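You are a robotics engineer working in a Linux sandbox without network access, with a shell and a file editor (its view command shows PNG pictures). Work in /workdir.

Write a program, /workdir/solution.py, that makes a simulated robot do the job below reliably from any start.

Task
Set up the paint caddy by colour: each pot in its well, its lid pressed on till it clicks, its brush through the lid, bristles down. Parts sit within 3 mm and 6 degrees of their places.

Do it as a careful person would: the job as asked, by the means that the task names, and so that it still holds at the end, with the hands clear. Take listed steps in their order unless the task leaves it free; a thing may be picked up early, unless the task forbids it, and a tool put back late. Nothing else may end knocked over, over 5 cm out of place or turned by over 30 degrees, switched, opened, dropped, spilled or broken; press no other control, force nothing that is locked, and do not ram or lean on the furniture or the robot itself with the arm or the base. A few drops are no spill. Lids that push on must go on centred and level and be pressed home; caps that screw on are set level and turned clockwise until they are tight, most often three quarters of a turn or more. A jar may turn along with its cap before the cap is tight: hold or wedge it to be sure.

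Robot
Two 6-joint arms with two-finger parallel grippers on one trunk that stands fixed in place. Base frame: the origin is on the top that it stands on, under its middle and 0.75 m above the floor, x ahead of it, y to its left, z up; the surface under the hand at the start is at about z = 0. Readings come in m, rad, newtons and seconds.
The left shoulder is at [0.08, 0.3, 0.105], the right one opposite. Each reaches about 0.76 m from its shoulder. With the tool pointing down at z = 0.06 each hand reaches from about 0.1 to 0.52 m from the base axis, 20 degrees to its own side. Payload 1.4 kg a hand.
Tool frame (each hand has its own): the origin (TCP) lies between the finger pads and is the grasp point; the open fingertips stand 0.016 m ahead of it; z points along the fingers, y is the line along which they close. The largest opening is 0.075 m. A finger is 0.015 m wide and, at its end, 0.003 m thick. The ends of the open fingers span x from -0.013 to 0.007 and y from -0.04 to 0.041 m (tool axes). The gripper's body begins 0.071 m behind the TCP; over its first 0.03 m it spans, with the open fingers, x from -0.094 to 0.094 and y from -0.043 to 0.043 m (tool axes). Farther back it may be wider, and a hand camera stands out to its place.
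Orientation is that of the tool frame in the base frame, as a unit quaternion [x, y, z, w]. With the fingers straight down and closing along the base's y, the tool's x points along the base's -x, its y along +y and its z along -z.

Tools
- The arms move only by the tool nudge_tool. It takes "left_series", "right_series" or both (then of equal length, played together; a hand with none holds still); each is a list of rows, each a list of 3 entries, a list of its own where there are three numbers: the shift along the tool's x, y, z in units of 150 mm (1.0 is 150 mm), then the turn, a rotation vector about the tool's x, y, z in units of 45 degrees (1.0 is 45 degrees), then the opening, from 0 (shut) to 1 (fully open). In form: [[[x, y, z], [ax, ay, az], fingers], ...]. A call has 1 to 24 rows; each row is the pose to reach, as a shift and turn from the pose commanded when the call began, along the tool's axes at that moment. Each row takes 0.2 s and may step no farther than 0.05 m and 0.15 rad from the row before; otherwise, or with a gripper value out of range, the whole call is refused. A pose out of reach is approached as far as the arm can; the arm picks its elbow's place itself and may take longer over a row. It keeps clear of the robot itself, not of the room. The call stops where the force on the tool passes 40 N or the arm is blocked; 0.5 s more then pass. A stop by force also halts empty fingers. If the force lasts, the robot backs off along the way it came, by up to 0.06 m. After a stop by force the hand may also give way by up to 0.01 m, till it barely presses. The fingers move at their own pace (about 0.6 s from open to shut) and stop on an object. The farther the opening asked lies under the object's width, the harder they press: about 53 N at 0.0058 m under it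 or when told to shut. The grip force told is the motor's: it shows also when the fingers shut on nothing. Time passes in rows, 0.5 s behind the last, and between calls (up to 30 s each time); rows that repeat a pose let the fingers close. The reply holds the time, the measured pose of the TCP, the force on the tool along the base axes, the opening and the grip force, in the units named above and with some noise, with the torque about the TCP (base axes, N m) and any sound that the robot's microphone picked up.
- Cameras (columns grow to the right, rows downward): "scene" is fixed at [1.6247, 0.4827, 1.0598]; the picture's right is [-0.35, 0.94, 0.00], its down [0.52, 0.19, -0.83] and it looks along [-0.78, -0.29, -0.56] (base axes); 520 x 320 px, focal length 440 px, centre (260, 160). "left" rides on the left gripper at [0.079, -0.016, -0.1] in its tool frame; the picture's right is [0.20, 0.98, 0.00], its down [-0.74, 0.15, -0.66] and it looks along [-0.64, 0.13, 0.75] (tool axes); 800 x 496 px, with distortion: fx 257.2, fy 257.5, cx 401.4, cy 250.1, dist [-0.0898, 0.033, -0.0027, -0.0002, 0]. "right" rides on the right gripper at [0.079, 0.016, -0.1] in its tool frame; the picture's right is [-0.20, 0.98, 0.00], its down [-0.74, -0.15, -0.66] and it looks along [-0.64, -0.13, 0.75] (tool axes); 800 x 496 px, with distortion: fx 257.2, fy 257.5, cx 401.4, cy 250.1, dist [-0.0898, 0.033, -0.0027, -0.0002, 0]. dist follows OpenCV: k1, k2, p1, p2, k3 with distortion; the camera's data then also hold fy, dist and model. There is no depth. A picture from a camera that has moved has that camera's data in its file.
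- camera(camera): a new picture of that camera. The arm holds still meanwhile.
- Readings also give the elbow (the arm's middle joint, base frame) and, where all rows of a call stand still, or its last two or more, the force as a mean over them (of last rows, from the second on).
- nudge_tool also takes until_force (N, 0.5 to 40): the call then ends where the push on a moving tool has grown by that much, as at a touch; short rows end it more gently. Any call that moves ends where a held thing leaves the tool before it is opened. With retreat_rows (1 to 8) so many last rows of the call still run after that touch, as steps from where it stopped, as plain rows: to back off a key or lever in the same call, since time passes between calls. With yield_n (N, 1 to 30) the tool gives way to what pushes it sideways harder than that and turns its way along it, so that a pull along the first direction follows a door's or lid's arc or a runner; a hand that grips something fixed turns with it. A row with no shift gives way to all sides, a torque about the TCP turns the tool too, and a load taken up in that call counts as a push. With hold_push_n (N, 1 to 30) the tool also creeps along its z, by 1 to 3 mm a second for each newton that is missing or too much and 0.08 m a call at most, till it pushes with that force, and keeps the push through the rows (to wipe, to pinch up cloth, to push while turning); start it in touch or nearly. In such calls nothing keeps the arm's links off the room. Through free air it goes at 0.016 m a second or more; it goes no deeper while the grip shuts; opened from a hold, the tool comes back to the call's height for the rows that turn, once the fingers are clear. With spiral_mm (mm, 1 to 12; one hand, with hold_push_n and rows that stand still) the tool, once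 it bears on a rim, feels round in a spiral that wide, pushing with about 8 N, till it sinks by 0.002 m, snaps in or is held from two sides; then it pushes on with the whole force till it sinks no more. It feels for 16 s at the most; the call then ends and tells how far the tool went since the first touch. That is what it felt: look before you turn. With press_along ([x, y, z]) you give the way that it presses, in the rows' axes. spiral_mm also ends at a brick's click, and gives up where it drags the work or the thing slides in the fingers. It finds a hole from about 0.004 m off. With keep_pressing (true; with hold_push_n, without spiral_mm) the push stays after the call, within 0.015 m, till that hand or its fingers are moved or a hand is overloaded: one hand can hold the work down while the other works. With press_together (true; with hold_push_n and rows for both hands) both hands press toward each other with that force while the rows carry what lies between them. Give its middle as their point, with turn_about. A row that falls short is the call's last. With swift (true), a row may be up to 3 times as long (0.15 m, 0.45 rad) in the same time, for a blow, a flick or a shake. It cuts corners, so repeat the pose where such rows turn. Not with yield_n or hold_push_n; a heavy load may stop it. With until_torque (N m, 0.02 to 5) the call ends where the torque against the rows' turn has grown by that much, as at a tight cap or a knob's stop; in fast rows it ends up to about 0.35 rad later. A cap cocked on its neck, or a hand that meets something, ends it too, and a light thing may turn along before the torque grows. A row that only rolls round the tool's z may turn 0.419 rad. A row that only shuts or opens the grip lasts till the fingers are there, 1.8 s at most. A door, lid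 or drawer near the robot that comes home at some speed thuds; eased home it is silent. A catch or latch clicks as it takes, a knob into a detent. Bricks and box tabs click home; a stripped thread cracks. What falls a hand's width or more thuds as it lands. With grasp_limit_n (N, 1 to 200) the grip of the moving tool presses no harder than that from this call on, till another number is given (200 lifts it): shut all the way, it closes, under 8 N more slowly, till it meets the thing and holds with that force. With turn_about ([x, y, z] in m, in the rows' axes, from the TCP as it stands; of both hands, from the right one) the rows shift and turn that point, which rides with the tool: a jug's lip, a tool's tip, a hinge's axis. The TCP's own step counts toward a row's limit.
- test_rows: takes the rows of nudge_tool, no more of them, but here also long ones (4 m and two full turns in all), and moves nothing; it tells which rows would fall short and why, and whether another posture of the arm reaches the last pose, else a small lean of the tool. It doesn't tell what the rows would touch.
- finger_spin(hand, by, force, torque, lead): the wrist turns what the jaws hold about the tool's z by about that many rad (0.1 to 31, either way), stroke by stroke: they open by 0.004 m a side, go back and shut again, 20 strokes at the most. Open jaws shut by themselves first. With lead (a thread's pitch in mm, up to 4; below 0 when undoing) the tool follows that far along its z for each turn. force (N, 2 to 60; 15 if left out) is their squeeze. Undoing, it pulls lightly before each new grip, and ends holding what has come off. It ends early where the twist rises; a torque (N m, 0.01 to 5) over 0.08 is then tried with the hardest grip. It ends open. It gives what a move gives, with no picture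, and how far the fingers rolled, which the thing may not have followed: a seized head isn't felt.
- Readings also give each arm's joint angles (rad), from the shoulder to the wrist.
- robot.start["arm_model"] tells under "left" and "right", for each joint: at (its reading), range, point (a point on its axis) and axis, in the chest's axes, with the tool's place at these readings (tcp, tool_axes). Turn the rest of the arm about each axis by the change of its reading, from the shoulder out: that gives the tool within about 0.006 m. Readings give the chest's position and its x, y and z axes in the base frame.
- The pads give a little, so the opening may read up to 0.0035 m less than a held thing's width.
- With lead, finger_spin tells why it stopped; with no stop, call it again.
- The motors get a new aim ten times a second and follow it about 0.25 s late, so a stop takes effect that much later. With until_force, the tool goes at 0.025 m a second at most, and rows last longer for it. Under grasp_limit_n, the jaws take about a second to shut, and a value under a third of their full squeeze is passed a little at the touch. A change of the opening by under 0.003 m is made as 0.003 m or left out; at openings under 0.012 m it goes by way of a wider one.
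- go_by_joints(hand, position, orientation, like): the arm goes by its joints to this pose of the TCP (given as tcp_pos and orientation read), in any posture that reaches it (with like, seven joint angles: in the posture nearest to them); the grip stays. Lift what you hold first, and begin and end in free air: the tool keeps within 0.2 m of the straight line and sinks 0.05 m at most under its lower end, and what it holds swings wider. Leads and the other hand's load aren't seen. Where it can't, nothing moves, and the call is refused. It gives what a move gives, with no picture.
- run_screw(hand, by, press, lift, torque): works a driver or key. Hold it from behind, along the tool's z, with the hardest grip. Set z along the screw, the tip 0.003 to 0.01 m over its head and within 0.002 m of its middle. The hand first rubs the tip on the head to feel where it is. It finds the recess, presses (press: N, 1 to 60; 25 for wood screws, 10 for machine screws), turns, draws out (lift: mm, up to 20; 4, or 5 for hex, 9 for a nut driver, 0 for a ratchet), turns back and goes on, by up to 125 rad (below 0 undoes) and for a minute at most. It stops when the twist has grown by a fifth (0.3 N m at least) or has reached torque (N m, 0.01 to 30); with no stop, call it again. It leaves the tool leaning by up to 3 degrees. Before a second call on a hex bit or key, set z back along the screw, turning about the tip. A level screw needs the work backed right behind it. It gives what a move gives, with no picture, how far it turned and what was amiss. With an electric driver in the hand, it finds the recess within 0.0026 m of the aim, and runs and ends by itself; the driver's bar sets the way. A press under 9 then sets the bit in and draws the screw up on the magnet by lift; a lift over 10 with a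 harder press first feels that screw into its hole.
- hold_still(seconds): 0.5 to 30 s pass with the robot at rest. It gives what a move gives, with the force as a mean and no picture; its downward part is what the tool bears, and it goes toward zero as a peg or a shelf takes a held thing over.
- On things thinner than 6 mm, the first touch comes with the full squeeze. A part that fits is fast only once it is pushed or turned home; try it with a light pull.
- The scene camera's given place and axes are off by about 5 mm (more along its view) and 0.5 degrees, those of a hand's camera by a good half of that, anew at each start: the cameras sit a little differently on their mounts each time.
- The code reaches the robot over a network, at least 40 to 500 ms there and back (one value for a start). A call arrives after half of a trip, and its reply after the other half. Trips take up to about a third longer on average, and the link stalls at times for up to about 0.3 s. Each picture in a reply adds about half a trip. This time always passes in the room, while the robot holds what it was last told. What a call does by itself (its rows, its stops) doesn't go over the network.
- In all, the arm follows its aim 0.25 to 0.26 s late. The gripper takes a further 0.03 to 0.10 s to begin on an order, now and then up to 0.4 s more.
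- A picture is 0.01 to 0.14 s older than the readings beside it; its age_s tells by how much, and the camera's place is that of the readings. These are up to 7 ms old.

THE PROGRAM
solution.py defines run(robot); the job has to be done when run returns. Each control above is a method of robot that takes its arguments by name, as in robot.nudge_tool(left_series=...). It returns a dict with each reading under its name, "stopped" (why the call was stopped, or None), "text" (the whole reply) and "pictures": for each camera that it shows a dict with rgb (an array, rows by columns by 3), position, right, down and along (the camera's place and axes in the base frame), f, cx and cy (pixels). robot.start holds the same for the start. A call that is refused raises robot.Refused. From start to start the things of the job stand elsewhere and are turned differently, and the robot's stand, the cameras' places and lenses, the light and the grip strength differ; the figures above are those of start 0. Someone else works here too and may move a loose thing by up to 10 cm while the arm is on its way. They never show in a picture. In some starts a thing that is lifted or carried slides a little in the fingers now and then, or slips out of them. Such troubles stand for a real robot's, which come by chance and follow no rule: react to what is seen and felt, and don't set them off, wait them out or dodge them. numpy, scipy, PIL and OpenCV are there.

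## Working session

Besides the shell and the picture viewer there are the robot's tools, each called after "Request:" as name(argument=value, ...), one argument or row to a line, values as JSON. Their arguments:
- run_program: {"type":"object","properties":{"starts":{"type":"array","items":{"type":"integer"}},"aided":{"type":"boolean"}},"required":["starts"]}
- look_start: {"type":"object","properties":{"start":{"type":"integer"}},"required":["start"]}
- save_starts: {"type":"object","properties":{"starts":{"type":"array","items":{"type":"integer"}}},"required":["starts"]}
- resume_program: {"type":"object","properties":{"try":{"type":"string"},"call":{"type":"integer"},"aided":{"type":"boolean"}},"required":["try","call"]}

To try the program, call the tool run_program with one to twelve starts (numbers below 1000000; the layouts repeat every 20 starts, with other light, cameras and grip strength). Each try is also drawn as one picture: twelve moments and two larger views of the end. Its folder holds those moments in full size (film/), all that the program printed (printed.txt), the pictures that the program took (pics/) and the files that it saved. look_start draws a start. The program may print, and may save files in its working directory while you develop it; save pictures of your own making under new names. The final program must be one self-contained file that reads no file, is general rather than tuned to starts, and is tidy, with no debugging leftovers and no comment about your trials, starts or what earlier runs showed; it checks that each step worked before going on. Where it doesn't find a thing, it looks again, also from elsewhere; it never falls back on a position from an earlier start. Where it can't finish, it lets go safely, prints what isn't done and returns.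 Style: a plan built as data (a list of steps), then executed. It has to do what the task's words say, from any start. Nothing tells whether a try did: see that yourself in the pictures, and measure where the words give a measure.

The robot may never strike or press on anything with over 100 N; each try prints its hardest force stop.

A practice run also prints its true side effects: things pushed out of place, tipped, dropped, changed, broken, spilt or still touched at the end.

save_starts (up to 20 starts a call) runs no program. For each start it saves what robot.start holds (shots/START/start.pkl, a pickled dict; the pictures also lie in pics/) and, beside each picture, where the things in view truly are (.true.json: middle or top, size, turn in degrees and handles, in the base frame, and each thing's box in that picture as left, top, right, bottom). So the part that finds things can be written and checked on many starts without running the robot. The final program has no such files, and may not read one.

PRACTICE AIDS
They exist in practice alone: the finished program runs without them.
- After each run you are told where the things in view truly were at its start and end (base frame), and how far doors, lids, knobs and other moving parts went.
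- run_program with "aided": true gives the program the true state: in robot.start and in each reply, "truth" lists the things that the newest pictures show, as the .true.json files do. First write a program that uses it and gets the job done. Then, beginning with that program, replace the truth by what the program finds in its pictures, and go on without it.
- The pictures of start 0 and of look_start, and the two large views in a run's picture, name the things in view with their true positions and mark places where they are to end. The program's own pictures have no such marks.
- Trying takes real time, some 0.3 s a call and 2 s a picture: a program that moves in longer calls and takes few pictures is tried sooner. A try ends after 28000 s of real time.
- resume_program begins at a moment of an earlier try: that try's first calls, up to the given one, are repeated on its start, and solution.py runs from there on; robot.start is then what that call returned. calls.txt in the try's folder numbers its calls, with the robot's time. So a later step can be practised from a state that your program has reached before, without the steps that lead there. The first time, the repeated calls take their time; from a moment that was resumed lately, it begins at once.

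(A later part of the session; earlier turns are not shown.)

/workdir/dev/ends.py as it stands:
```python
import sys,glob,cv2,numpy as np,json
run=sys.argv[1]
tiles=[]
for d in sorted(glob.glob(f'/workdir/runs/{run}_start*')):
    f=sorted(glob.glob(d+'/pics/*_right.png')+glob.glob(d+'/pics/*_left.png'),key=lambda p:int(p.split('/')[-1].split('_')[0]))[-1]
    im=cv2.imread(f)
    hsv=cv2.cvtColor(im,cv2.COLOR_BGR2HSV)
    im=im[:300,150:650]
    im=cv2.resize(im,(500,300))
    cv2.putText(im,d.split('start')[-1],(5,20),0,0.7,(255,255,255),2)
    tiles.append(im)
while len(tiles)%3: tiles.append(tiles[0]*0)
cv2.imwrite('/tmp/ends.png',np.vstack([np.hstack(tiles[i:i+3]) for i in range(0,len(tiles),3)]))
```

Request:
run_program(
  starts=[804,806,808,809,811,812,814,819,818,805,813,801],
)

```text
start 804: the program ran to its end; ended at 883 s after 595 calls; force stops 0; side effects: none; picture: runs/027_start804/film.png
truly, at the start (base frame, m): non-spill pot middle [0.363, 0.388, 0.037], turned 173.0 degrees; stubby brush middle [0.25, -0.05, 0.084], turned 0.0 degrees; non-spill pot middle [0.289, 0.297, 0.037], turned -169.0 degrees; stubby brush middle [0.25, 0.1, 0.084], turned 0.0 degrees; non-spill pot middle [0.468, 0.383, 0.037], turned 116.0 degrees; stubby brush middle [0.25, 0.0, 0.084], turned 0.0 degrees; non-spill pot middle [0.373, 0.23, 0.037], turned 0.0 degrees; stubby brush middle [0.25, -0.1, 0.084], turned 0.0 degrees; non-spill pot middle [0.447, 0.214, 0.037], turned 155.0 degrees; stubby brush middle [0.25, 0.15, 0.084], turned 0.0 degrees; non-spill pot middle [0.285, 0.414, 0.037], turned 48.0 degrees; stubby brush middle [0.25, 0.05, 0.084], turned 0.0 degrees; funnel lid middle [0.373, -0.18, 0.017], turned 0.0 degrees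; funnel lid middle [0.461, -0.265, 0.017], turned 0.0 degrees; funnel lid middle [0.2, -0.279, 0.017], turned 146.0 degrees; funnel lid middle [0.461, -0.18, 0.017], turned 0.0 degrees
truly, at the end (base frame, m): non-spill pot middle [0.434, 0.114, 0.045], turned 128.0 degrees; stubby brush middle [0.433, 0.114, 0.096], turned 29.0 degrees; non-spill pot middle [0.434, 0.025, 0.045], turned 153.0 degrees; stubby brush middle [0.434, 0.025, 0.096], turned -38.0 degrees; non-spill pot middle [0.435, -0.064, 0.045], turned 57.0 degrees; stubby brush middle [0.436, -0.064, 0.096], turned -51.0 degrees; non-spill pot middle [0.346, 0.114, 0.045], turned -38.0 degrees; stubby brush middle [0.346, 0.114, 0.096], turned 38.0 degrees; non-spill pot middle [0.347, 0.025, 0.045], turned 118.0 degrees; stubby brush middle [0.347, 0.025, 0.096], turned -7.0 degrees; non-spill pot middle [0.346, -0.062, 0.045], turned -49.0 degrees; stubby brush middle [0.347, -0.063, 0.096], turned 0.0 degrees; funnel lid middle [0.434, 0.114, 0.069], turned 30.0 degrees; funnel lid middle [0.434, 0.025, 0.069], turned 16.0 degrees; funnel lid middle [0.435, -0.064, 0.069], turned -156.0 degrees; funnel lid middle [0.346, 0.114, 0.069], turned 53.0 degrees
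yellow lid: things have moved
The caddy is set up.

start 806: the program ran to its end; ended at 967 s after 663 calls; force stops 0; side effects: none; picture: runs/027_start806/film.png
truly, at the start (base frame, m): non-spill pot middle [0.361, 0.212, 0.037], turned 101.0 degrees; stubby brush middle [0.25, -0.15, 0.084], turned 0.0 degrees; non-spill pot middle [0.313, 0.106, 0.037], turned -81.0 degrees; stubby brush middle [0.25, 0.0, 0.084], turned 0.0 degrees; non-spill pot middle [0.517, 0.226, 0.034], turned -153.0 degrees; stubby brush middle [0.25, -0.1, 0.084], turned 0.0 degrees; non-spill pot middle [0.389, 0.131, 0.037], turned 63.0 degrees; stubby brush middle [0.25, -0.2, 0.084], turned 0.0 degrees; non-spill pot middle [0.494, 0.135, 0.037], turned 115.0 degrees; stubby brush middle [0.25, 0.05, 0.084], turned 0.0 degrees; non-spill pot middle [0.23, 0.244, 0.037], turned -156.0 degrees; stubby brush middle [0.25, -0.05, 0.084], turned 0.0 degrees; funnel lid middle [0.373, -0.28, 0.017], turned 0.0 degrees; funnel lid middle [0.503, -0.433, 0.017], turned 56.0 degrees; funnel lid middle [0.253, -0.351, 0.017], turned 117.0 degrees; funnel lid middle [0.461, -0.28, 0.017], turned 0.0 degrees
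truly, at the end (base frame, m): non-spill pot middle [0.435, 0.014, 0.045], turned 78.0 degrees; stubby brush middle [0.434, 0.013, 0.096], turned 28.0 degrees; non-spill pot middle [0.435, -0.074, 0.045], turned -79.0 degrees; stubby brush middle [0.436, -0.075, 0.096], turned -50.0 degrees; non-spill pot middle [0.435, -0.163, 0.045], turned 168.0 degrees; stubby brush middle [0.436, -0.164, 0.096], turned -53.0 degrees; non-spill pot middle [0.346, 0.013, 0.045], turned 32.0 degrees; stubby brush middle [0.346, 0.014, 0.096], turned 25.0 degrees; non-spill pot middle [0.346, -0.075, 0.045], turned 70.0 degrees; stubby brush middle [0.347, -0.075, 0.096], turned -23.0 degrees; non-spill pot middle [0.346, -0.164, 0.045], turned 113.0 degrees; stubby brush middle [0.346, -0.164, 0.096], turned -27.0 degrees; funnel lid middle [0.435, 0.014, 0.069], turned 46.0 degrees; funnel lid middle [0.435, -0.074, 0.069], turned 103.0 degrees; funnel lid middle [0.435, -0.163, 0.069], turned 139.0 degrees; funnel lid middle [0.346, 0.013, 0.069], turned 68.0 degrees
The caddy is set up.

start 808: the program ran to its end; ended at 850 s after 588 calls; force stops 0; side effects: none; picture: runs/027_start808/film.png
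truly, at the start (base frame, m): non-spill pot middle [0.373, 0.215, 0.037], turned 0.0 degrees; stubby brush middle [0.25, -0.15, 0.084], turned 0.0 degrees; non-spill pot middle [0.185, 0.181, 0.037], turned -54.0 degrees; stubby brush middle [0.25, 0.0, 0.084], turned 0.0 degrees; non-spill pot middle [0.431, 0.288, 0.037], turned 115.0 degrees; stubby brush middle [0.25, -0.1, 0.084], turned 0.0 degrees; non-spill pot middle [0.373, 0.13, 0.037], turned 0.0 degrees; stubby brush middle [0.25, -0.2, 0.084], turned 0.0 degrees; non-spill pot middle [0.461, 0.13, 0.037], turned 0.0 degrees; stubby brush middle [0.25, 0.05, 0.084], turned 0.0 degrees; non-spill pot middle [0.269, 0.235, 0.037], turned -33.0 degrees; stubby brush middle [0.25, -0.05, 0.084], turned 0.0 degrees; funnel lid middle [0.373, -0.28, 0.017], turned 0.0 degrees; funnel lid middle [0.441, -0.4, 0.017], turned 59.0 degrees; funnel lid middle [0.224, -0.4, 0.017], turned 167.0 degrees; funnel lid middle [0.495, -0.271, 0.017], turned 127.0 degrees
truly, at the end (base frame, m): non-spill pot middle [0.435, 0.014, 0.045], turned -8.0 degrees; stubby brush middle [0.434, 0.014, 0.096], turned 31.0 degrees; non-spill pot middle [0.434, -0.075, 0.045], turned -100.0 degrees; stubby brush middle [0.435, -0.076, 0.096], turned -51.0 degrees; non-spill pot middle [0.434, -0.162, 0.045], turned 84.0 degrees; stubby brush middle [0.435, -0.163, 0.096], turned -53.0 degrees; non-spill pot middle [0.346, 0.014, 0.045], turned -23.0 degrees; stubby brush middle [0.347, 0.015, 0.096], turned 24.0 degrees; non-spill pot middle [0.346, -0.075, 0.045], turned -46.0 degrees; stubby brush middle [0.346, -0.076, 0.096], turned -23.0 degrees; non-spill pot middle [0.346, -0.163, 0.045], turned -101.0 degrees; stubby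 brush middle [0.347, -0.163, 0.096], turned -30.0 degrees; funnel lid middle [0.435, 0.014, 0.069], turned 45.0 degrees; funnel lid middle [0.434, -0.075, 0.069], turned 103.0 degrees; funnel lid middle [0.434, -0.162, 0.069], turned -140.0 degrees; funnel lid middle [0.346, 0.014, 0.069], turned -165.0 degrees
red pot: things have moved
The caddy is set up.

start 809: the program ran to its end; ended at 1122 s after 860 calls; force stops 0; side effects: none; picture: runs/027_start809/film.png
truly, at the start (base frame, m): non-spill pot middle [0.378, 0.262, 0.037], turned -95.0 degrees; stubby brush middle [0.25, -0.15, 0.084], turned 0.0 degrees; non-spill pot middle [0.212, 0.129, 0.037], turned 117.0 degrees; stubby brush middle [0.25, 0.0, 0.084], turned 0.0 degrees; non-spill pot middle [0.463, 0.312, 0.037], turned -58.0 degrees; stubby brush middle [0.25, -0.1, 0.084], turned 0.0 degrees; non-spill pot middle [0.357, 0.104, 0.037], turned 104.0 degrees; stubby brush middle [0.25, -0.2, 0.084], turned 0.0 degrees; non-spill pot middle [0.451, 0.108, 0.037], turned -150.0 degrees; stubby brush middle [0.25, 0.05, 0.084], turned 0.0 degrees; non-spill pot middle [0.236, 0.225, 0.037], turned -143.0 degrees; stubby brush middle [0.25, -0.05, 0.084], turned 0.0 degrees; funnel lid middle [0.373, -0.28, 0.017], turned 0.0 degrees; funnel lid middle [0.461, -0.365, 0.017], turned 0.0 degrees; funnel lid middle [0.185, -0.367, 0.017], turned 111.0 degrees; funnel lid middle [0.461, -0.28, 0.017], turned 0.0 degrees
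truly, at the end (base frame, m): non-spill pot middle [0.435, 0.013, 0.045], turned -133.0 degrees; stubby brush middle [0.436, 0.014, 0.096], turned 27.0 degrees; non-spill pot middle [0.434, -0.075, 0.045], turned 82.0 degrees; stubby brush middle [0.434, -0.074, 0.096], turned -42.0 degrees; non-spill pot middle [0.435, -0.163, 0.045], turned -111.0 degrees; stubby brush middle [0.434, -0.163, 0.096], turned -61.0 degrees; non-spill pot middle [0.346, 0.013, 0.045], turned 104.0 degrees; stubby brush middle [0.347, 0.014, 0.096], turned 17.0 degrees; non-spill pot middle [0.347, -0.075, 0.045], turned -171.0 degrees; stubby brush middle [0.347, -0.075, 0.096], turned -23.0 degrees; non-spill pot middle [0.345, -0.163, 0.045], turned 143.0 degrees; stubby brush middle [0.346, -0.163, 0.096], turned -29.0 degrees; funnel lid middle [0.435, 0.013, 0.069], turned 45.0 degrees; funnel lid middle [0.434, -0.075, 0.069], turned 47.0 degrees; funnel lid middle [0.435, -0.163, 0.069], turned -175.0 degrees; funnel lid middle [0.346, 0.013, 0.069], turned 60.0 degrees
yellow lid: the right arm was stopped: stopped in row 6 (right hand): the held thing left the tool; the commanded pose is now the measured one
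The caddy is set up.

start 811: the program ran to its end; ended at 1033 s after 706 calls; force stops 0; side effects: none; picture: runs/027_start811/film.png
truly, at the start (base frame, m): non-spill pot middle [0.417, 0.194, 0.037], turned -177.0 degrees; stubby brush middle [0.25, -0.15, 0.084], turned 0.0 degrees; non-spill pot middle [0.285, 0.13, 0.037], turned 0.0 degrees; stubby brush middle [0.25, 0.0, 0.084], turned 0.0 degrees; non-spill pot middle [0.516, 0.281, 0.035], turned -178.0 degrees; stubby brush middle [0.25, -0.1, 0.084], turned 0.0 degrees; non-spill pot middle [0.373, 0.13, 0.037], turned 0.0 degrees; stubby brush middle [0.25, -0.2, 0.084], turned 0.0 degrees; non-spill pot middle [0.461, 0.13, 0.037], turned 0.0 degrees; stubby brush middle [0.25, 0.05, 0.084], turned 0.0 degrees; non-spill pot middle [0.241, 0.218, 0.037], turned -176.0 degrees; stubby brush middle [0.25, -0.05, 0.084], turned 0.0 degrees; funnel lid middle [0.373, -0.28, 0.017], turned 0.0 degrees; funnel lid middle [0.473, -0.384, 0.017], turned 68.0 degrees; funnel lid middle [0.196, -0.343, 0.017], turned -35.0 degrees; funnel lid middle [0.461, -0.28, 0.017], turned 0.0 degrees
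truly, at the end (base frame, m): non-spill pot middle [0.434, 0.013, 0.045], turned -140.0 degrees; stubby brush middle [0.435, 0.013, 0.096], turned 28.0 degrees; non-spill pot middle [0.434, -0.075, 0.045], turned -15.0 degrees; stubby brush middle [0.435, -0.076, 0.096], turned -51.0 degrees; non-spill pot middle [0.435, -0.163, 0.045], turned 129.0 degrees; stubby brush middle [0.435, -0.163, 0.096], turned -59.0 degrees; non-spill pot middle [0.345, 0.013, 0.045], turned -23.0 degrees; stubby brush middle [0.346, 0.014, 0.096], turned 15.0 degrees; non-spill pot middle [0.347, -0.074, 0.045], turned -37.0 degrees; stubby brush middle [0.347, -0.074, 0.096], turned -23.0 degrees; non-spill pot middle [0.346, -0.163, 0.045], turned 126.0 degrees; stubby brush middle [0.346, -0.163, 0.096], turned -29.0 degrees; funnel lid middle [0.434, 0.013, 0.069], turned 7.0 degrees; funnel lid middle [0.434, -0.075, 0.069], turned 121.0 degrees; funnel lid middle [0.435, -0.163, 0.069], turned 40.0 degrees; funnel lid middle [0.345, 0.013, 0.069], turned 61.0 degrees
The caddy is set up.

start 812: the program ran to its end; ended at 969 s after 667 calls; force stops 0; side effects: none; picture: runs/027_start812/film.png
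truly, at the start (base frame, m): non-spill pot middle [0.391, 0.265, 0.037], turned -161.0 degrees; stubby brush middle [0.25, -0.1, 0.084], turned 0.0 degrees; non-spill pot middle [0.207, 0.163, 0.037], turned -51.0 degrees; stubby brush middle [0.25, 0.05, 0.084], turned 0.0 degrees; non-spill pot middle [0.461, 0.265, 0.037], turned 0.0 degrees; stubby brush middle [0.25, -0.05, 0.084], turned 0.0 degrees; non-spill pot middle [0.373, 0.18, 0.037], turned 0.0 degrees; stubby brush middle [0.25, -0.15, 0.084], turned 0.0 degrees; non-spill pot middle [0.461, 0.18, 0.037], turned 0.0 degrees; stubby brush middle [0.25, 0.1, 0.084], turned 0.0 degrees; non-spill pot middle [0.233, 0.252, 0.037], turned 102.0 degrees; stubby brush middle [0.25, 0.0, 0.084], turned 0.0 degrees; funnel lid middle [0.387, -0.207, 0.017], turned 1.0 degrees; funnel lid middle [0.418, -0.41, 0.017], turned -24.0 degrees; funnel lid middle [0.256, -0.388, 0.017], turned 1.0 degrees; funnel lid middle [0.461, -0.23, 0.017], turned 0.0 degrees
truly, at the end (base frame, m): non-spill pot middle [0.434, 0.064, 0.045], turned 146.0 degrees; stubby brush middle [0.433, 0.064, 0.096], turned 30.0 degrees; non-spill pot middle [0.435, -0.025, 0.045], turned -14.0 degrees; stubby brush middle [0.435, -0.025, 0.096], turned -43.0 degrees; non-spill pot middle [0.434, -0.113, 0.045], turned -30.0 degrees; stubby brush middle [0.435, -0.113, 0.096], turned -59.0 degrees; non-spill pot middle [0.346, 0.065, 0.045], turned -39.0 degrees; stubby brush middle [0.345, 0.064, 0.096], turned 14.0 degrees; non-spill pot middle [0.345, -0.025, 0.045], turned -54.0 degrees; stubby brush middle [0.345, -0.025, 0.096], turned -23.0 degrees; non-spill pot middle [0.346, -0.112, 0.045], turned 21.0 degrees; stubby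 brush middle [0.347, -0.113, 0.096], turned -20.0 degrees; funnel lid middle [0.434, 0.064, 0.069], turned -7.0 degrees; funnel lid middle [0.435, -0.025, 0.069], turned 28.0 degrees; funnel lid middle [0.434, -0.113, 0.069], turned 46.0 degrees; funnel lid middle [0.346, 0.065, 0.069], turned 52.0 degrees
yellow brush: it isn't seen where it was
The caddy is set up.

start 814: the program ran to its end; ended at 889 s after 651 calls; force stops 0; side effects: none; picture: runs/027_start814/film.png
truly, at the start (base frame, m): non-spill pot middle [0.373, 0.215, 0.037], turned 0.0 degrees; stubby brush middle [0.25, -0.15, 0.084], turned 0.0 degrees; non-spill pot middle [0.209, 0.175, 0.037], turned 63.0 degrees; stubby brush middle [0.25, 0.0, 0.084], turned 0.0 degrees; non-spill pot middle [0.407, 0.306, 0.037], turned -171.0 degrees; stubby brush middle [0.25, -0.1, 0.084], turned 0.0 degrees; non-spill pot middle [0.373, 0.13, 0.037], turned 0.0 degrees; stubby brush middle [0.25, -0.2, 0.084], turned 0.0 degrees; non-spill pot middle [0.461, 0.13, 0.037], turned 0.0 degrees; stubby brush middle [0.25, 0.05, 0.084], turned 0.0 degrees; non-spill pot middle [0.298, 0.192, 0.037], turned 146.0 degrees; stubby brush middle [0.25, -0.05, 0.084], turned 0.0 degrees; funnel lid middle [0.373, -0.28, 0.017], turned 0.0 degrees; funnel lid middle [0.469, -0.388, 0.017], turned -8.0 degrees; funnel lid middle [0.247, -0.438, 0.017], turned -82.0 degrees; funnel lid middle [0.461, -0.28, 0.017], turned 0.0 degrees
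truly, at the end (base frame, m): non-spill pot middle [0.435, 0.014, 0.045], turned -15.0 degrees; stubby brush middle [0.434, 0.014, 0.096], turned 32.0 degrees; non-spill pot middle [0.434, -0.075, 0.045], turned 19.0 degrees; stubby brush middle [0.436, -0.076, 0.096], turned -51.0 degrees; non-spill pot middle [0.434, -0.163, 0.045], turned 144.0 degrees; stubby brush middle [0.434, -0.164, 0.096], turned -53.0 degrees; non-spill pot middle [0.346, 0.013, 0.045], turned -24.0 degrees; stubby brush middle [0.346, 0.013, 0.096], turned 16.0 degrees; non-spill pot middle [0.346, -0.076, 0.045], turned -46.0 degrees; stubby brush middle [0.346, -0.075, 0.096], turned -22.0 degrees; non-spill pot middle [0.347, -0.163, 0.045], turned 92.0 degrees; stubby brush middle [0.347, -0.162, 0.096], turned -29.0 degrees; funnel lid middle [0.435, 0.014, 0.069], turned 37.0 degrees; funnel lid middle [0.434, -0.075, 0.069], turned 39.0 degrees; funnel lid middle [0.434, -0.163, 0.069], turned -30.0 degrees; funnel lid middle [0.346, 0.013, 0.069], turned 60.0 degrees
The caddy is set up.

start 819: the program ran to its end; ended at 926 s after 647 calls; force stops 0; side effects: none; picture: runs/027_start819/film.png
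truly, at the start (base frame, m): non-spill pot middle [0.42, 0.304, 0.037], turned -95.0 degrees; stubby brush middle [0.25, -0.15, 0.084], turned 0.0 degrees; non-spill pot middle [0.214, 0.211, 0.037], turned -161.0 degrees; stubby brush middle [0.25, 0.0, 0.084], turned 0.0 degrees; non-spill pot middle [0.456, 0.235, 0.037], turned -175.0 degrees; stubby brush middle [0.25, -0.1, 0.084], turned 0.0 degrees; non-spill pot middle [0.373, 0.13, 0.037], turned 0.0 degrees; stubby brush middle [0.25, -0.2, 0.084], turned 0.0 degrees; non-spill pot middle [0.461, 0.13, 0.037], turned 0.0 degrees; stubby brush middle [0.25, 0.05, 0.084], turned 0.0 degrees; non-spill pot middle [0.341, 0.314, 0.037], turned -87.0 degrees; stubby brush middle [0.25, -0.05, 0.084], turned 0.0 degrees; funnel lid middle [0.373, -0.28, 0.017], turned 0.0 degrees; funnel lid middle [0.461, -0.365, 0.017], turned 0.0 degrees; funnel lid middle [0.23, -0.367, 0.017], turned 18.0 degrees; funnel lid middle [0.461, -0.28, 0.017], turned 0.0 degrees
truly, at the end (base frame, m): non-spill pot middle [0.435, 0.014, 0.045], turned -133.0 degrees; stubby brush middle [0.435, 0.014, 0.096], turned 27.0 degrees; non-spill pot middle [0.435, -0.075, 0.045], turned 145.0 degrees; stubby brush middle [0.434, -0.076, 0.096], turned -51.0 degrees; non-spill pot middle [0.435, -0.163, 0.045], turned -143.0 degrees; stubby brush middle [0.436, -0.164, 0.096], turned -52.0 degrees; non-spill pot middle [0.345, 0.014, 0.045], turned -30.0 degrees; stubby brush middle [0.345, 0.015, 0.096], turned 6.0 degrees; non-spill pot middle [0.345, -0.075, 0.045], turned -43.0 degrees; stubby brush middle [0.345, -0.075, 0.096], turned -23.0 degrees; non-spill pot middle [0.345, -0.163, 0.045], turned -162.0 degrees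; stubby brush middle [0.346, -0.163, 0.096], turned -30.0 degrees; funnel lid middle [0.435, 0.014, 0.069], turned 14.0 degrees; funnel lid middle [0.435, -0.075, 0.069], turned 60.0 degrees; funnel lid middle [0.435, -0.163, 0.069], turned 96.0 degrees; funnel lid middle [0.345, 0.014, 0.069], turned 68.0 degrees
The caddy is set up.

start 818: the program ran to its end; ended at 966 s after 627 calls; force stops 0; side effects: none; picture: runs/027_start818/film.png
truly, at the start (base frame, m): non-spill pot middle [0.242, -0.188, 0.037], turned -62.0 degrees; stubby brush middle [0.4, 0.2, 0.084], turned -180.0 degrees; non-spill pot middle [0.371, -0.06, 0.037], turned 30.0 degrees; stubby brush middle [0.4, 0.05, 0.084], turned 180.0 degrees; non-spill pot middle [0.125, -0.157, 0.033], turned -134.0 degrees; stubby brush middle [0.4, 0.15, 0.084], turned 180.0 degrees; non-spill pot middle [0.277, -0.08, 0.037], turned -180.0 degrees; stubby brush middle [0.4, 0.25, 0.084], turned 180.0 degrees; non-spill pot middle [0.189, -0.08, 0.037], turned -180.0 degrees; stubby brush middle [0.4, 0.0, 0.084], turned -180.0 degrees; non-spill pot middle [0.316, -0.174, 0.037], turned 179.0 degrees; stubby brush middle [0.4, 0.1, 0.084], turned -180.0 degrees; funnel lid middle [0.277, 0.33, 0.017], turned -180.0 degrees; funnel lid middle [0.189, 0.415, 0.017], turned -180.0 degrees; funnel lid middle [0.347, 0.353, 0.017], turned 89.0 degrees; funnel lid middle [0.189, 0.33, 0.017], turned -180.0 degrees
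truly, at the end (base frame, m): non-spill pot middle [0.217, 0.036, 0.045], turned -33.0 degrees; stubby brush middle [0.218, 0.036, 0.096], turned 142.0 degrees; non-spill pot middle [0.217, 0.124, 0.045], turned 52.0 degrees; stubby brush middle [0.216, 0.124, 0.096], turned 153.0 degrees; non-spill pot middle [0.216, 0.212, 0.045], turned 146.0 degrees; stubby brush middle [0.216, 0.211, 0.096], turned 172.0 degrees; non-spill pot middle [0.304, 0.037, 0.045], turned -173.0 degrees; stubby brush middle [0.304, 0.036, 0.096], turned 174.0 degrees; non-spill pot middle [0.304, 0.125, 0.045], turned -152.0 degrees; stubby brush middle [0.304, 0.125, 0.096], turned -142.0 degrees; non-spill pot middle [0.304, 0.213, 0.045], turned -174.0 degrees; stubby brush middle [0.304, 0.214, 0.096], turned -127.0 degrees; funnel lid middle [0.217, 0.036, 0.069], turned 118.0 degrees; funnel lid middle [0.217, 0.124, 0.069], turned 45.0 degrees; funnel lid middle [0.216, 0.212, 0.069], turned 65.0 degrees; funnel lid middle [0.304, 0.037, 0.069], turned 74.0 degrees
blue pot: things have moved
yellow pot: things have moved
The caddy is set up.

start 805: the program ran to its end; ended at 826 s after 583 calls; force stops 0; side effects: none; picture: runs/027_start805/film.png
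truly, at the start (base frame, m): non-spill pot middle [0.301, 0.126, 0.037], turned -22.0 degrees; stubby brush middle [0.249, -0.251, 0.084], turned -14.0 degrees; non-spill pot middle [0.186, -0.021, 0.037], turned 37.0 degrees; stubby brush middle [0.249, -0.101, 0.084], turned 0.0 degrees; non-spill pot middle [0.46, 0.115, 0.037], turned 0.0 degrees; stubby brush middle [0.249, -0.201, 0.084], turned 0.0 degrees; non-spill pot middle [0.343, 0.003, 0.037], turned 80.0 degrees; non-spill pot middle [0.46, 0.03, 0.037], turned 0.0 degrees; stubby brush middle [0.249, -0.051, 0.084], turned 0.0 degrees; non-spill pot middle [0.216, 0.163, 0.037], turned -148.0 degrees; stubby brush middle [0.249, -0.15, 0.084], turned 0.0 degrees; funnel lid middle [0.385, -0.367, 0.017], turned 177.0 degrees; funnel lid middle [0.495, -0.504, 0.017], turned -27.0 degrees; funnel lid middle [0.239, -0.515, 0.017], turned 80.0 degrees; funnel lid middle [0.46, -0.38, 0.017], turned 0.0 degrees; funnel lid middle [0.189, -0.435, 0.017], turned 12.0 degrees
truly, at the end (base frame, m): non-spill pot middle [0.434, -0.087, 0.045], turned -52.0 degrees; stubby brush middle [0.433, -0.087, 0.096], turned 10.0 degrees; non-spill pot middle [0.433, -0.176, 0.045], turned -59.0 degrees; stubby brush middle [0.433, -0.177, 0.096], turned -66.0 degrees; non-spill pot middle [0.433, -0.264, 0.045], turned -68.0 degrees; stubby brush middle [0.434, -0.263, 0.096], turned 0.0 degrees; non-spill pot middle [0.346, -0.087, 0.045], turned 65.0 degrees; stubby brush middle [0.346, -0.086, 0.096], turned 35.0 degrees; non-spill pot middle [0.345, -0.175, 0.045], turned -27.0 degrees; stubby brush middle [0.345, -0.175, 0.096], turned -29.0 degrees; non-spill pot middle [0.346, -0.263, 0.045], turned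 160.0 degrees; stubby brush middle [0.345, -0.264, 0.096], turned -30.0 degrees; funnel lid middle [0.434, -0.087, 0.069], turned -122.0 degrees; funnel lid middle [0.433, -0.176, 0.069], turned 19.0 degrees; funnel lid middle [0.433, -0.264, 0.069], turned 155.0 degrees; funnel lid middle [0.346, -0.087, 0.069], turned 75.0 degrees
The caddy is set up.

start 813: the program ran to its end; ended at 1003 s after 716 calls; force stops 0; side effects: none; picture: runs/027_start813/film.png
truly, at the start (base frame, m): non-spill pot middle [0.32, 0.174, 0.037], turned 31.0 degrees; stubby brush middle [0.247, -0.201, 0.084], turned 3.0 degrees; non-spill pot middle [0.23, 0.057, 0.037], turned 170.0 degrees; stubby brush middle [0.248, -0.051, 0.084], turned 3.0 degrees; non-spill pot middle [0.446, 0.255, 0.037], turned 161.0 degrees; stubby brush middle [0.248, -0.151, 0.084], turned 2.0 degrees; non-spill pot middle [0.372, 0.079, 0.037], turned 0.0 degrees; stubby brush middle [0.247, -0.251, 0.084], turned -10.0 degrees; non-spill pot middle [0.487, 0.098, 0.037], turned -179.0 degrees; stubby brush middle [0.249, -0.001, 0.084], turned 2.0 degrees; non-spill pot middle [0.192, 0.164, 0.037], turned 142.0 degrees; stubby brush middle [0.248, -0.101, 0.084], turned 2.0 degrees; funnel lid middle [0.372, -0.33, 0.017], turned 0.0 degrees; funnel lid middle [0.489, -0.443, 0.017], turned -12.0 degrees; funnel lid middle [0.211, -0.484, 0.017], turned 95.0 degrees; funnel lid middle [0.46, -0.33, 0.017], turned 0.0 degrees
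truly, at the end (base frame, m): non-spill pot middle [0.434, -0.037, 0.045], turned 7.0 degrees; stubby brush middle [0.434, -0.037, 0.096], turned 34.0 degrees; non-spill pot middle [0.433, -0.125, 0.045], turned 111.0 degrees; stubby brush middle [0.434, -0.126, 0.096], turned -56.0 degrees; non-spill pot middle [0.433, -0.214, 0.045], turned 121.0 degrees; stubby brush middle [0.434, -0.214, 0.096], turned -65.0 degrees; non-spill pot middle [0.345, -0.037, 0.045], turned -17.0 degrees; stubby brush middle [0.344, -0.037, 0.096], turned 21.0 degrees; non-spill pot middle [0.345, -0.126, 0.045], turned 136.0 degrees; stubby brush middle [0.344, -0.125, 0.096], turned -27.0 degrees; non-spill pot middle [0.346, -0.214, 0.045], turned 84.0 degrees; stubby brush middle [0.345, -0.213, 0.096], turned -27.0 degrees; funnel lid middle [0.434, -0.037, 0.069], turned 66.0 degrees; funnel lid middle [0.433, -0.125, 0.069], turned 35.0 degrees; funnel lid middle [0.433, -0.214, 0.069], turned 164.0 degrees; funnel lid middle [0.345, -0.037, 0.069], turned 68.0 degrees
yellow pot: things have moved
The caddy is set up.

start 801: the program ran to its end; ended at 1064 s after 627 calls; force stops 0; side effects: none; picture: runs/027_start801/film.png
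truly, at the start (base frame, m): non-spill pot middle [0.373, 0.215, 0.037], turned 0.0 degrees; stubby brush middle [0.25, -0.15, 0.084], turned 0.0 degrees; non-spill pot middle [0.285, 0.13, 0.037], turned 0.0 degrees; non-spill pot middle [0.46, 0.225, 0.037], turned -23.0 degrees; stubby brush middle [0.25, -0.1, 0.084], turned 0.0 degrees; non-spill pot middle [0.351, 0.125, 0.037], turned 94.0 degrees; stubby brush middle [0.25, -0.2, 0.084], turned 0.0 degrees; non-spill pot middle [0.494, 0.12, 0.037], turned -132.0 degrees; stubby brush middle [0.25, 0.05, 0.084], turned 0.0 degrees; non-spill pot middle [0.294, 0.237, 0.037], turned 161.0 degrees; funnel lid middle [0.36, -0.259, 0.017], turned 2.0 degrees; funnel lid middle [0.512, -0.436, 0.016], turned -91.0 degrees; funnel lid middle [0.253, -0.439, 0.017], turned -28.0 degrees; funnel lid middle [0.461, -0.28, 0.017], turned 0.0 degrees; funnel lid middle [0.285, -0.28, 0.017], turned 0.0 degrees; funnel lid middle [0.393, -0.443, 0.017], turned -20.0 degrees
truly, at the end (base frame, m): non-spill pot middle [0.435, 0.013, 0.045], turned -23.0 degrees; stubby brush middle [0.436, 0.012, 0.096], turned 29.0 degrees; non-spill pot middle [0.434, -0.075, 0.045], turned 16.0 degrees; stubby brush middle [0.433, -0.076, 0.096], turned -49.0 degrees; non-spill pot middle [0.435, -0.163, 0.045], turned -42.0 degrees; stubby brush middle [0.434, -0.163, 0.096], turned -60.0 degrees; non-spill pot middle [0.347, 0.014, 0.045], turned 71.0 degrees; stubby brush middle [0.347, 0.014, 0.096], turned 27.0 degrees; non-spill pot middle [0.346, -0.075, 0.045], turned -176.0 degrees; stubby brush middle [0.346, -0.076, 0.096], turned -23.0 degrees; non-spill pot middle [0.346, -0.163, 0.045], turned 109.0 degrees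; stubby brush middle [0.346, -0.164, 0.096], turned -29.0 degrees; funnel lid middle [0.435, 0.013, 0.069], turned 1.0 degrees; funnel lid middle [0.434, -0.075, 0.069], turned -61.0 degrees; funnel lid middle [0.435, -0.163, 0.069], turned 21.0 degrees; funnel lid middle [0.347, 0.014, 0.069], turned 60.0 degrees
orange pot: things have moved
orange pot: things have moved
The caddy is set up.
```

```bash
cd /workdir && python3 dev/ends.py 027; cmp solution.py /tmp/final_026.py && cmp solution.py runs/027_start801/solution.py && echo same; python3 dev/lint.py; grep -c . runs/02[67]_*/printed.txt | wc -l; grep -l 'left the tool' runs/02[67]_*/printed.txt; grep -L 'The caddy is set up' runs/02[67]_*/printed.txt
```

```text
same
24
runs/026_start718/printed.txt
runs/027_start809/printed.txt
```

View /tmp/ends.png

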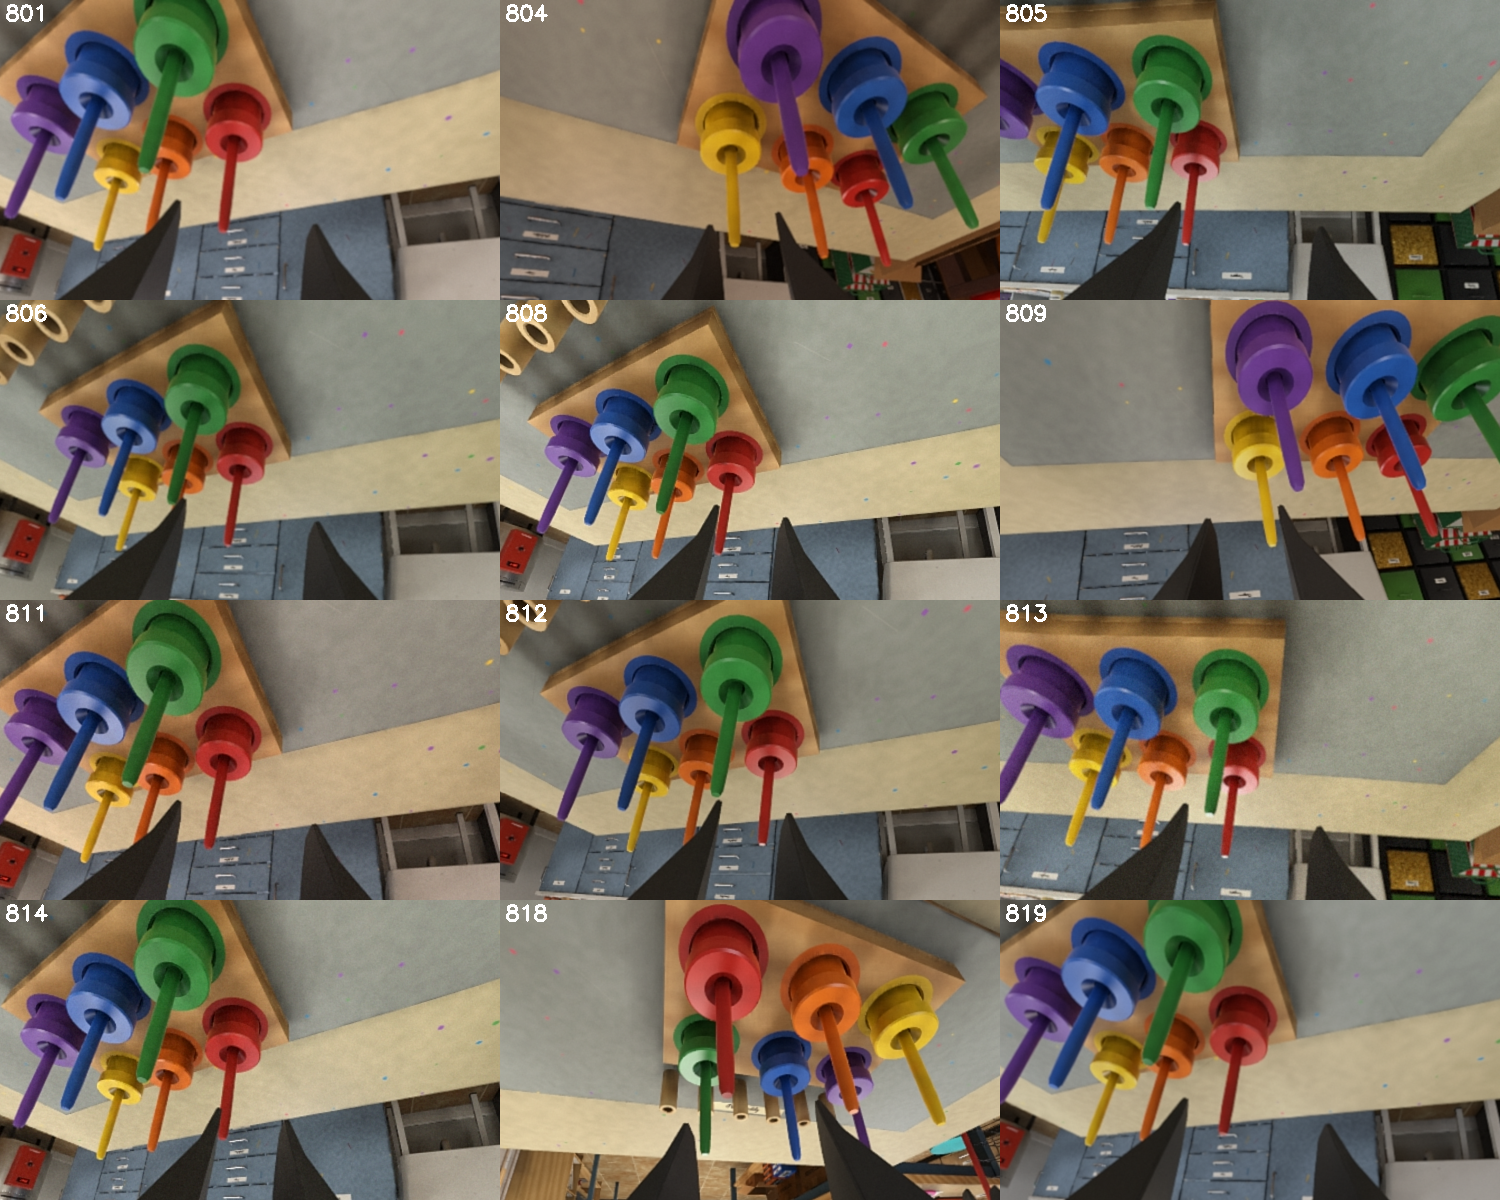

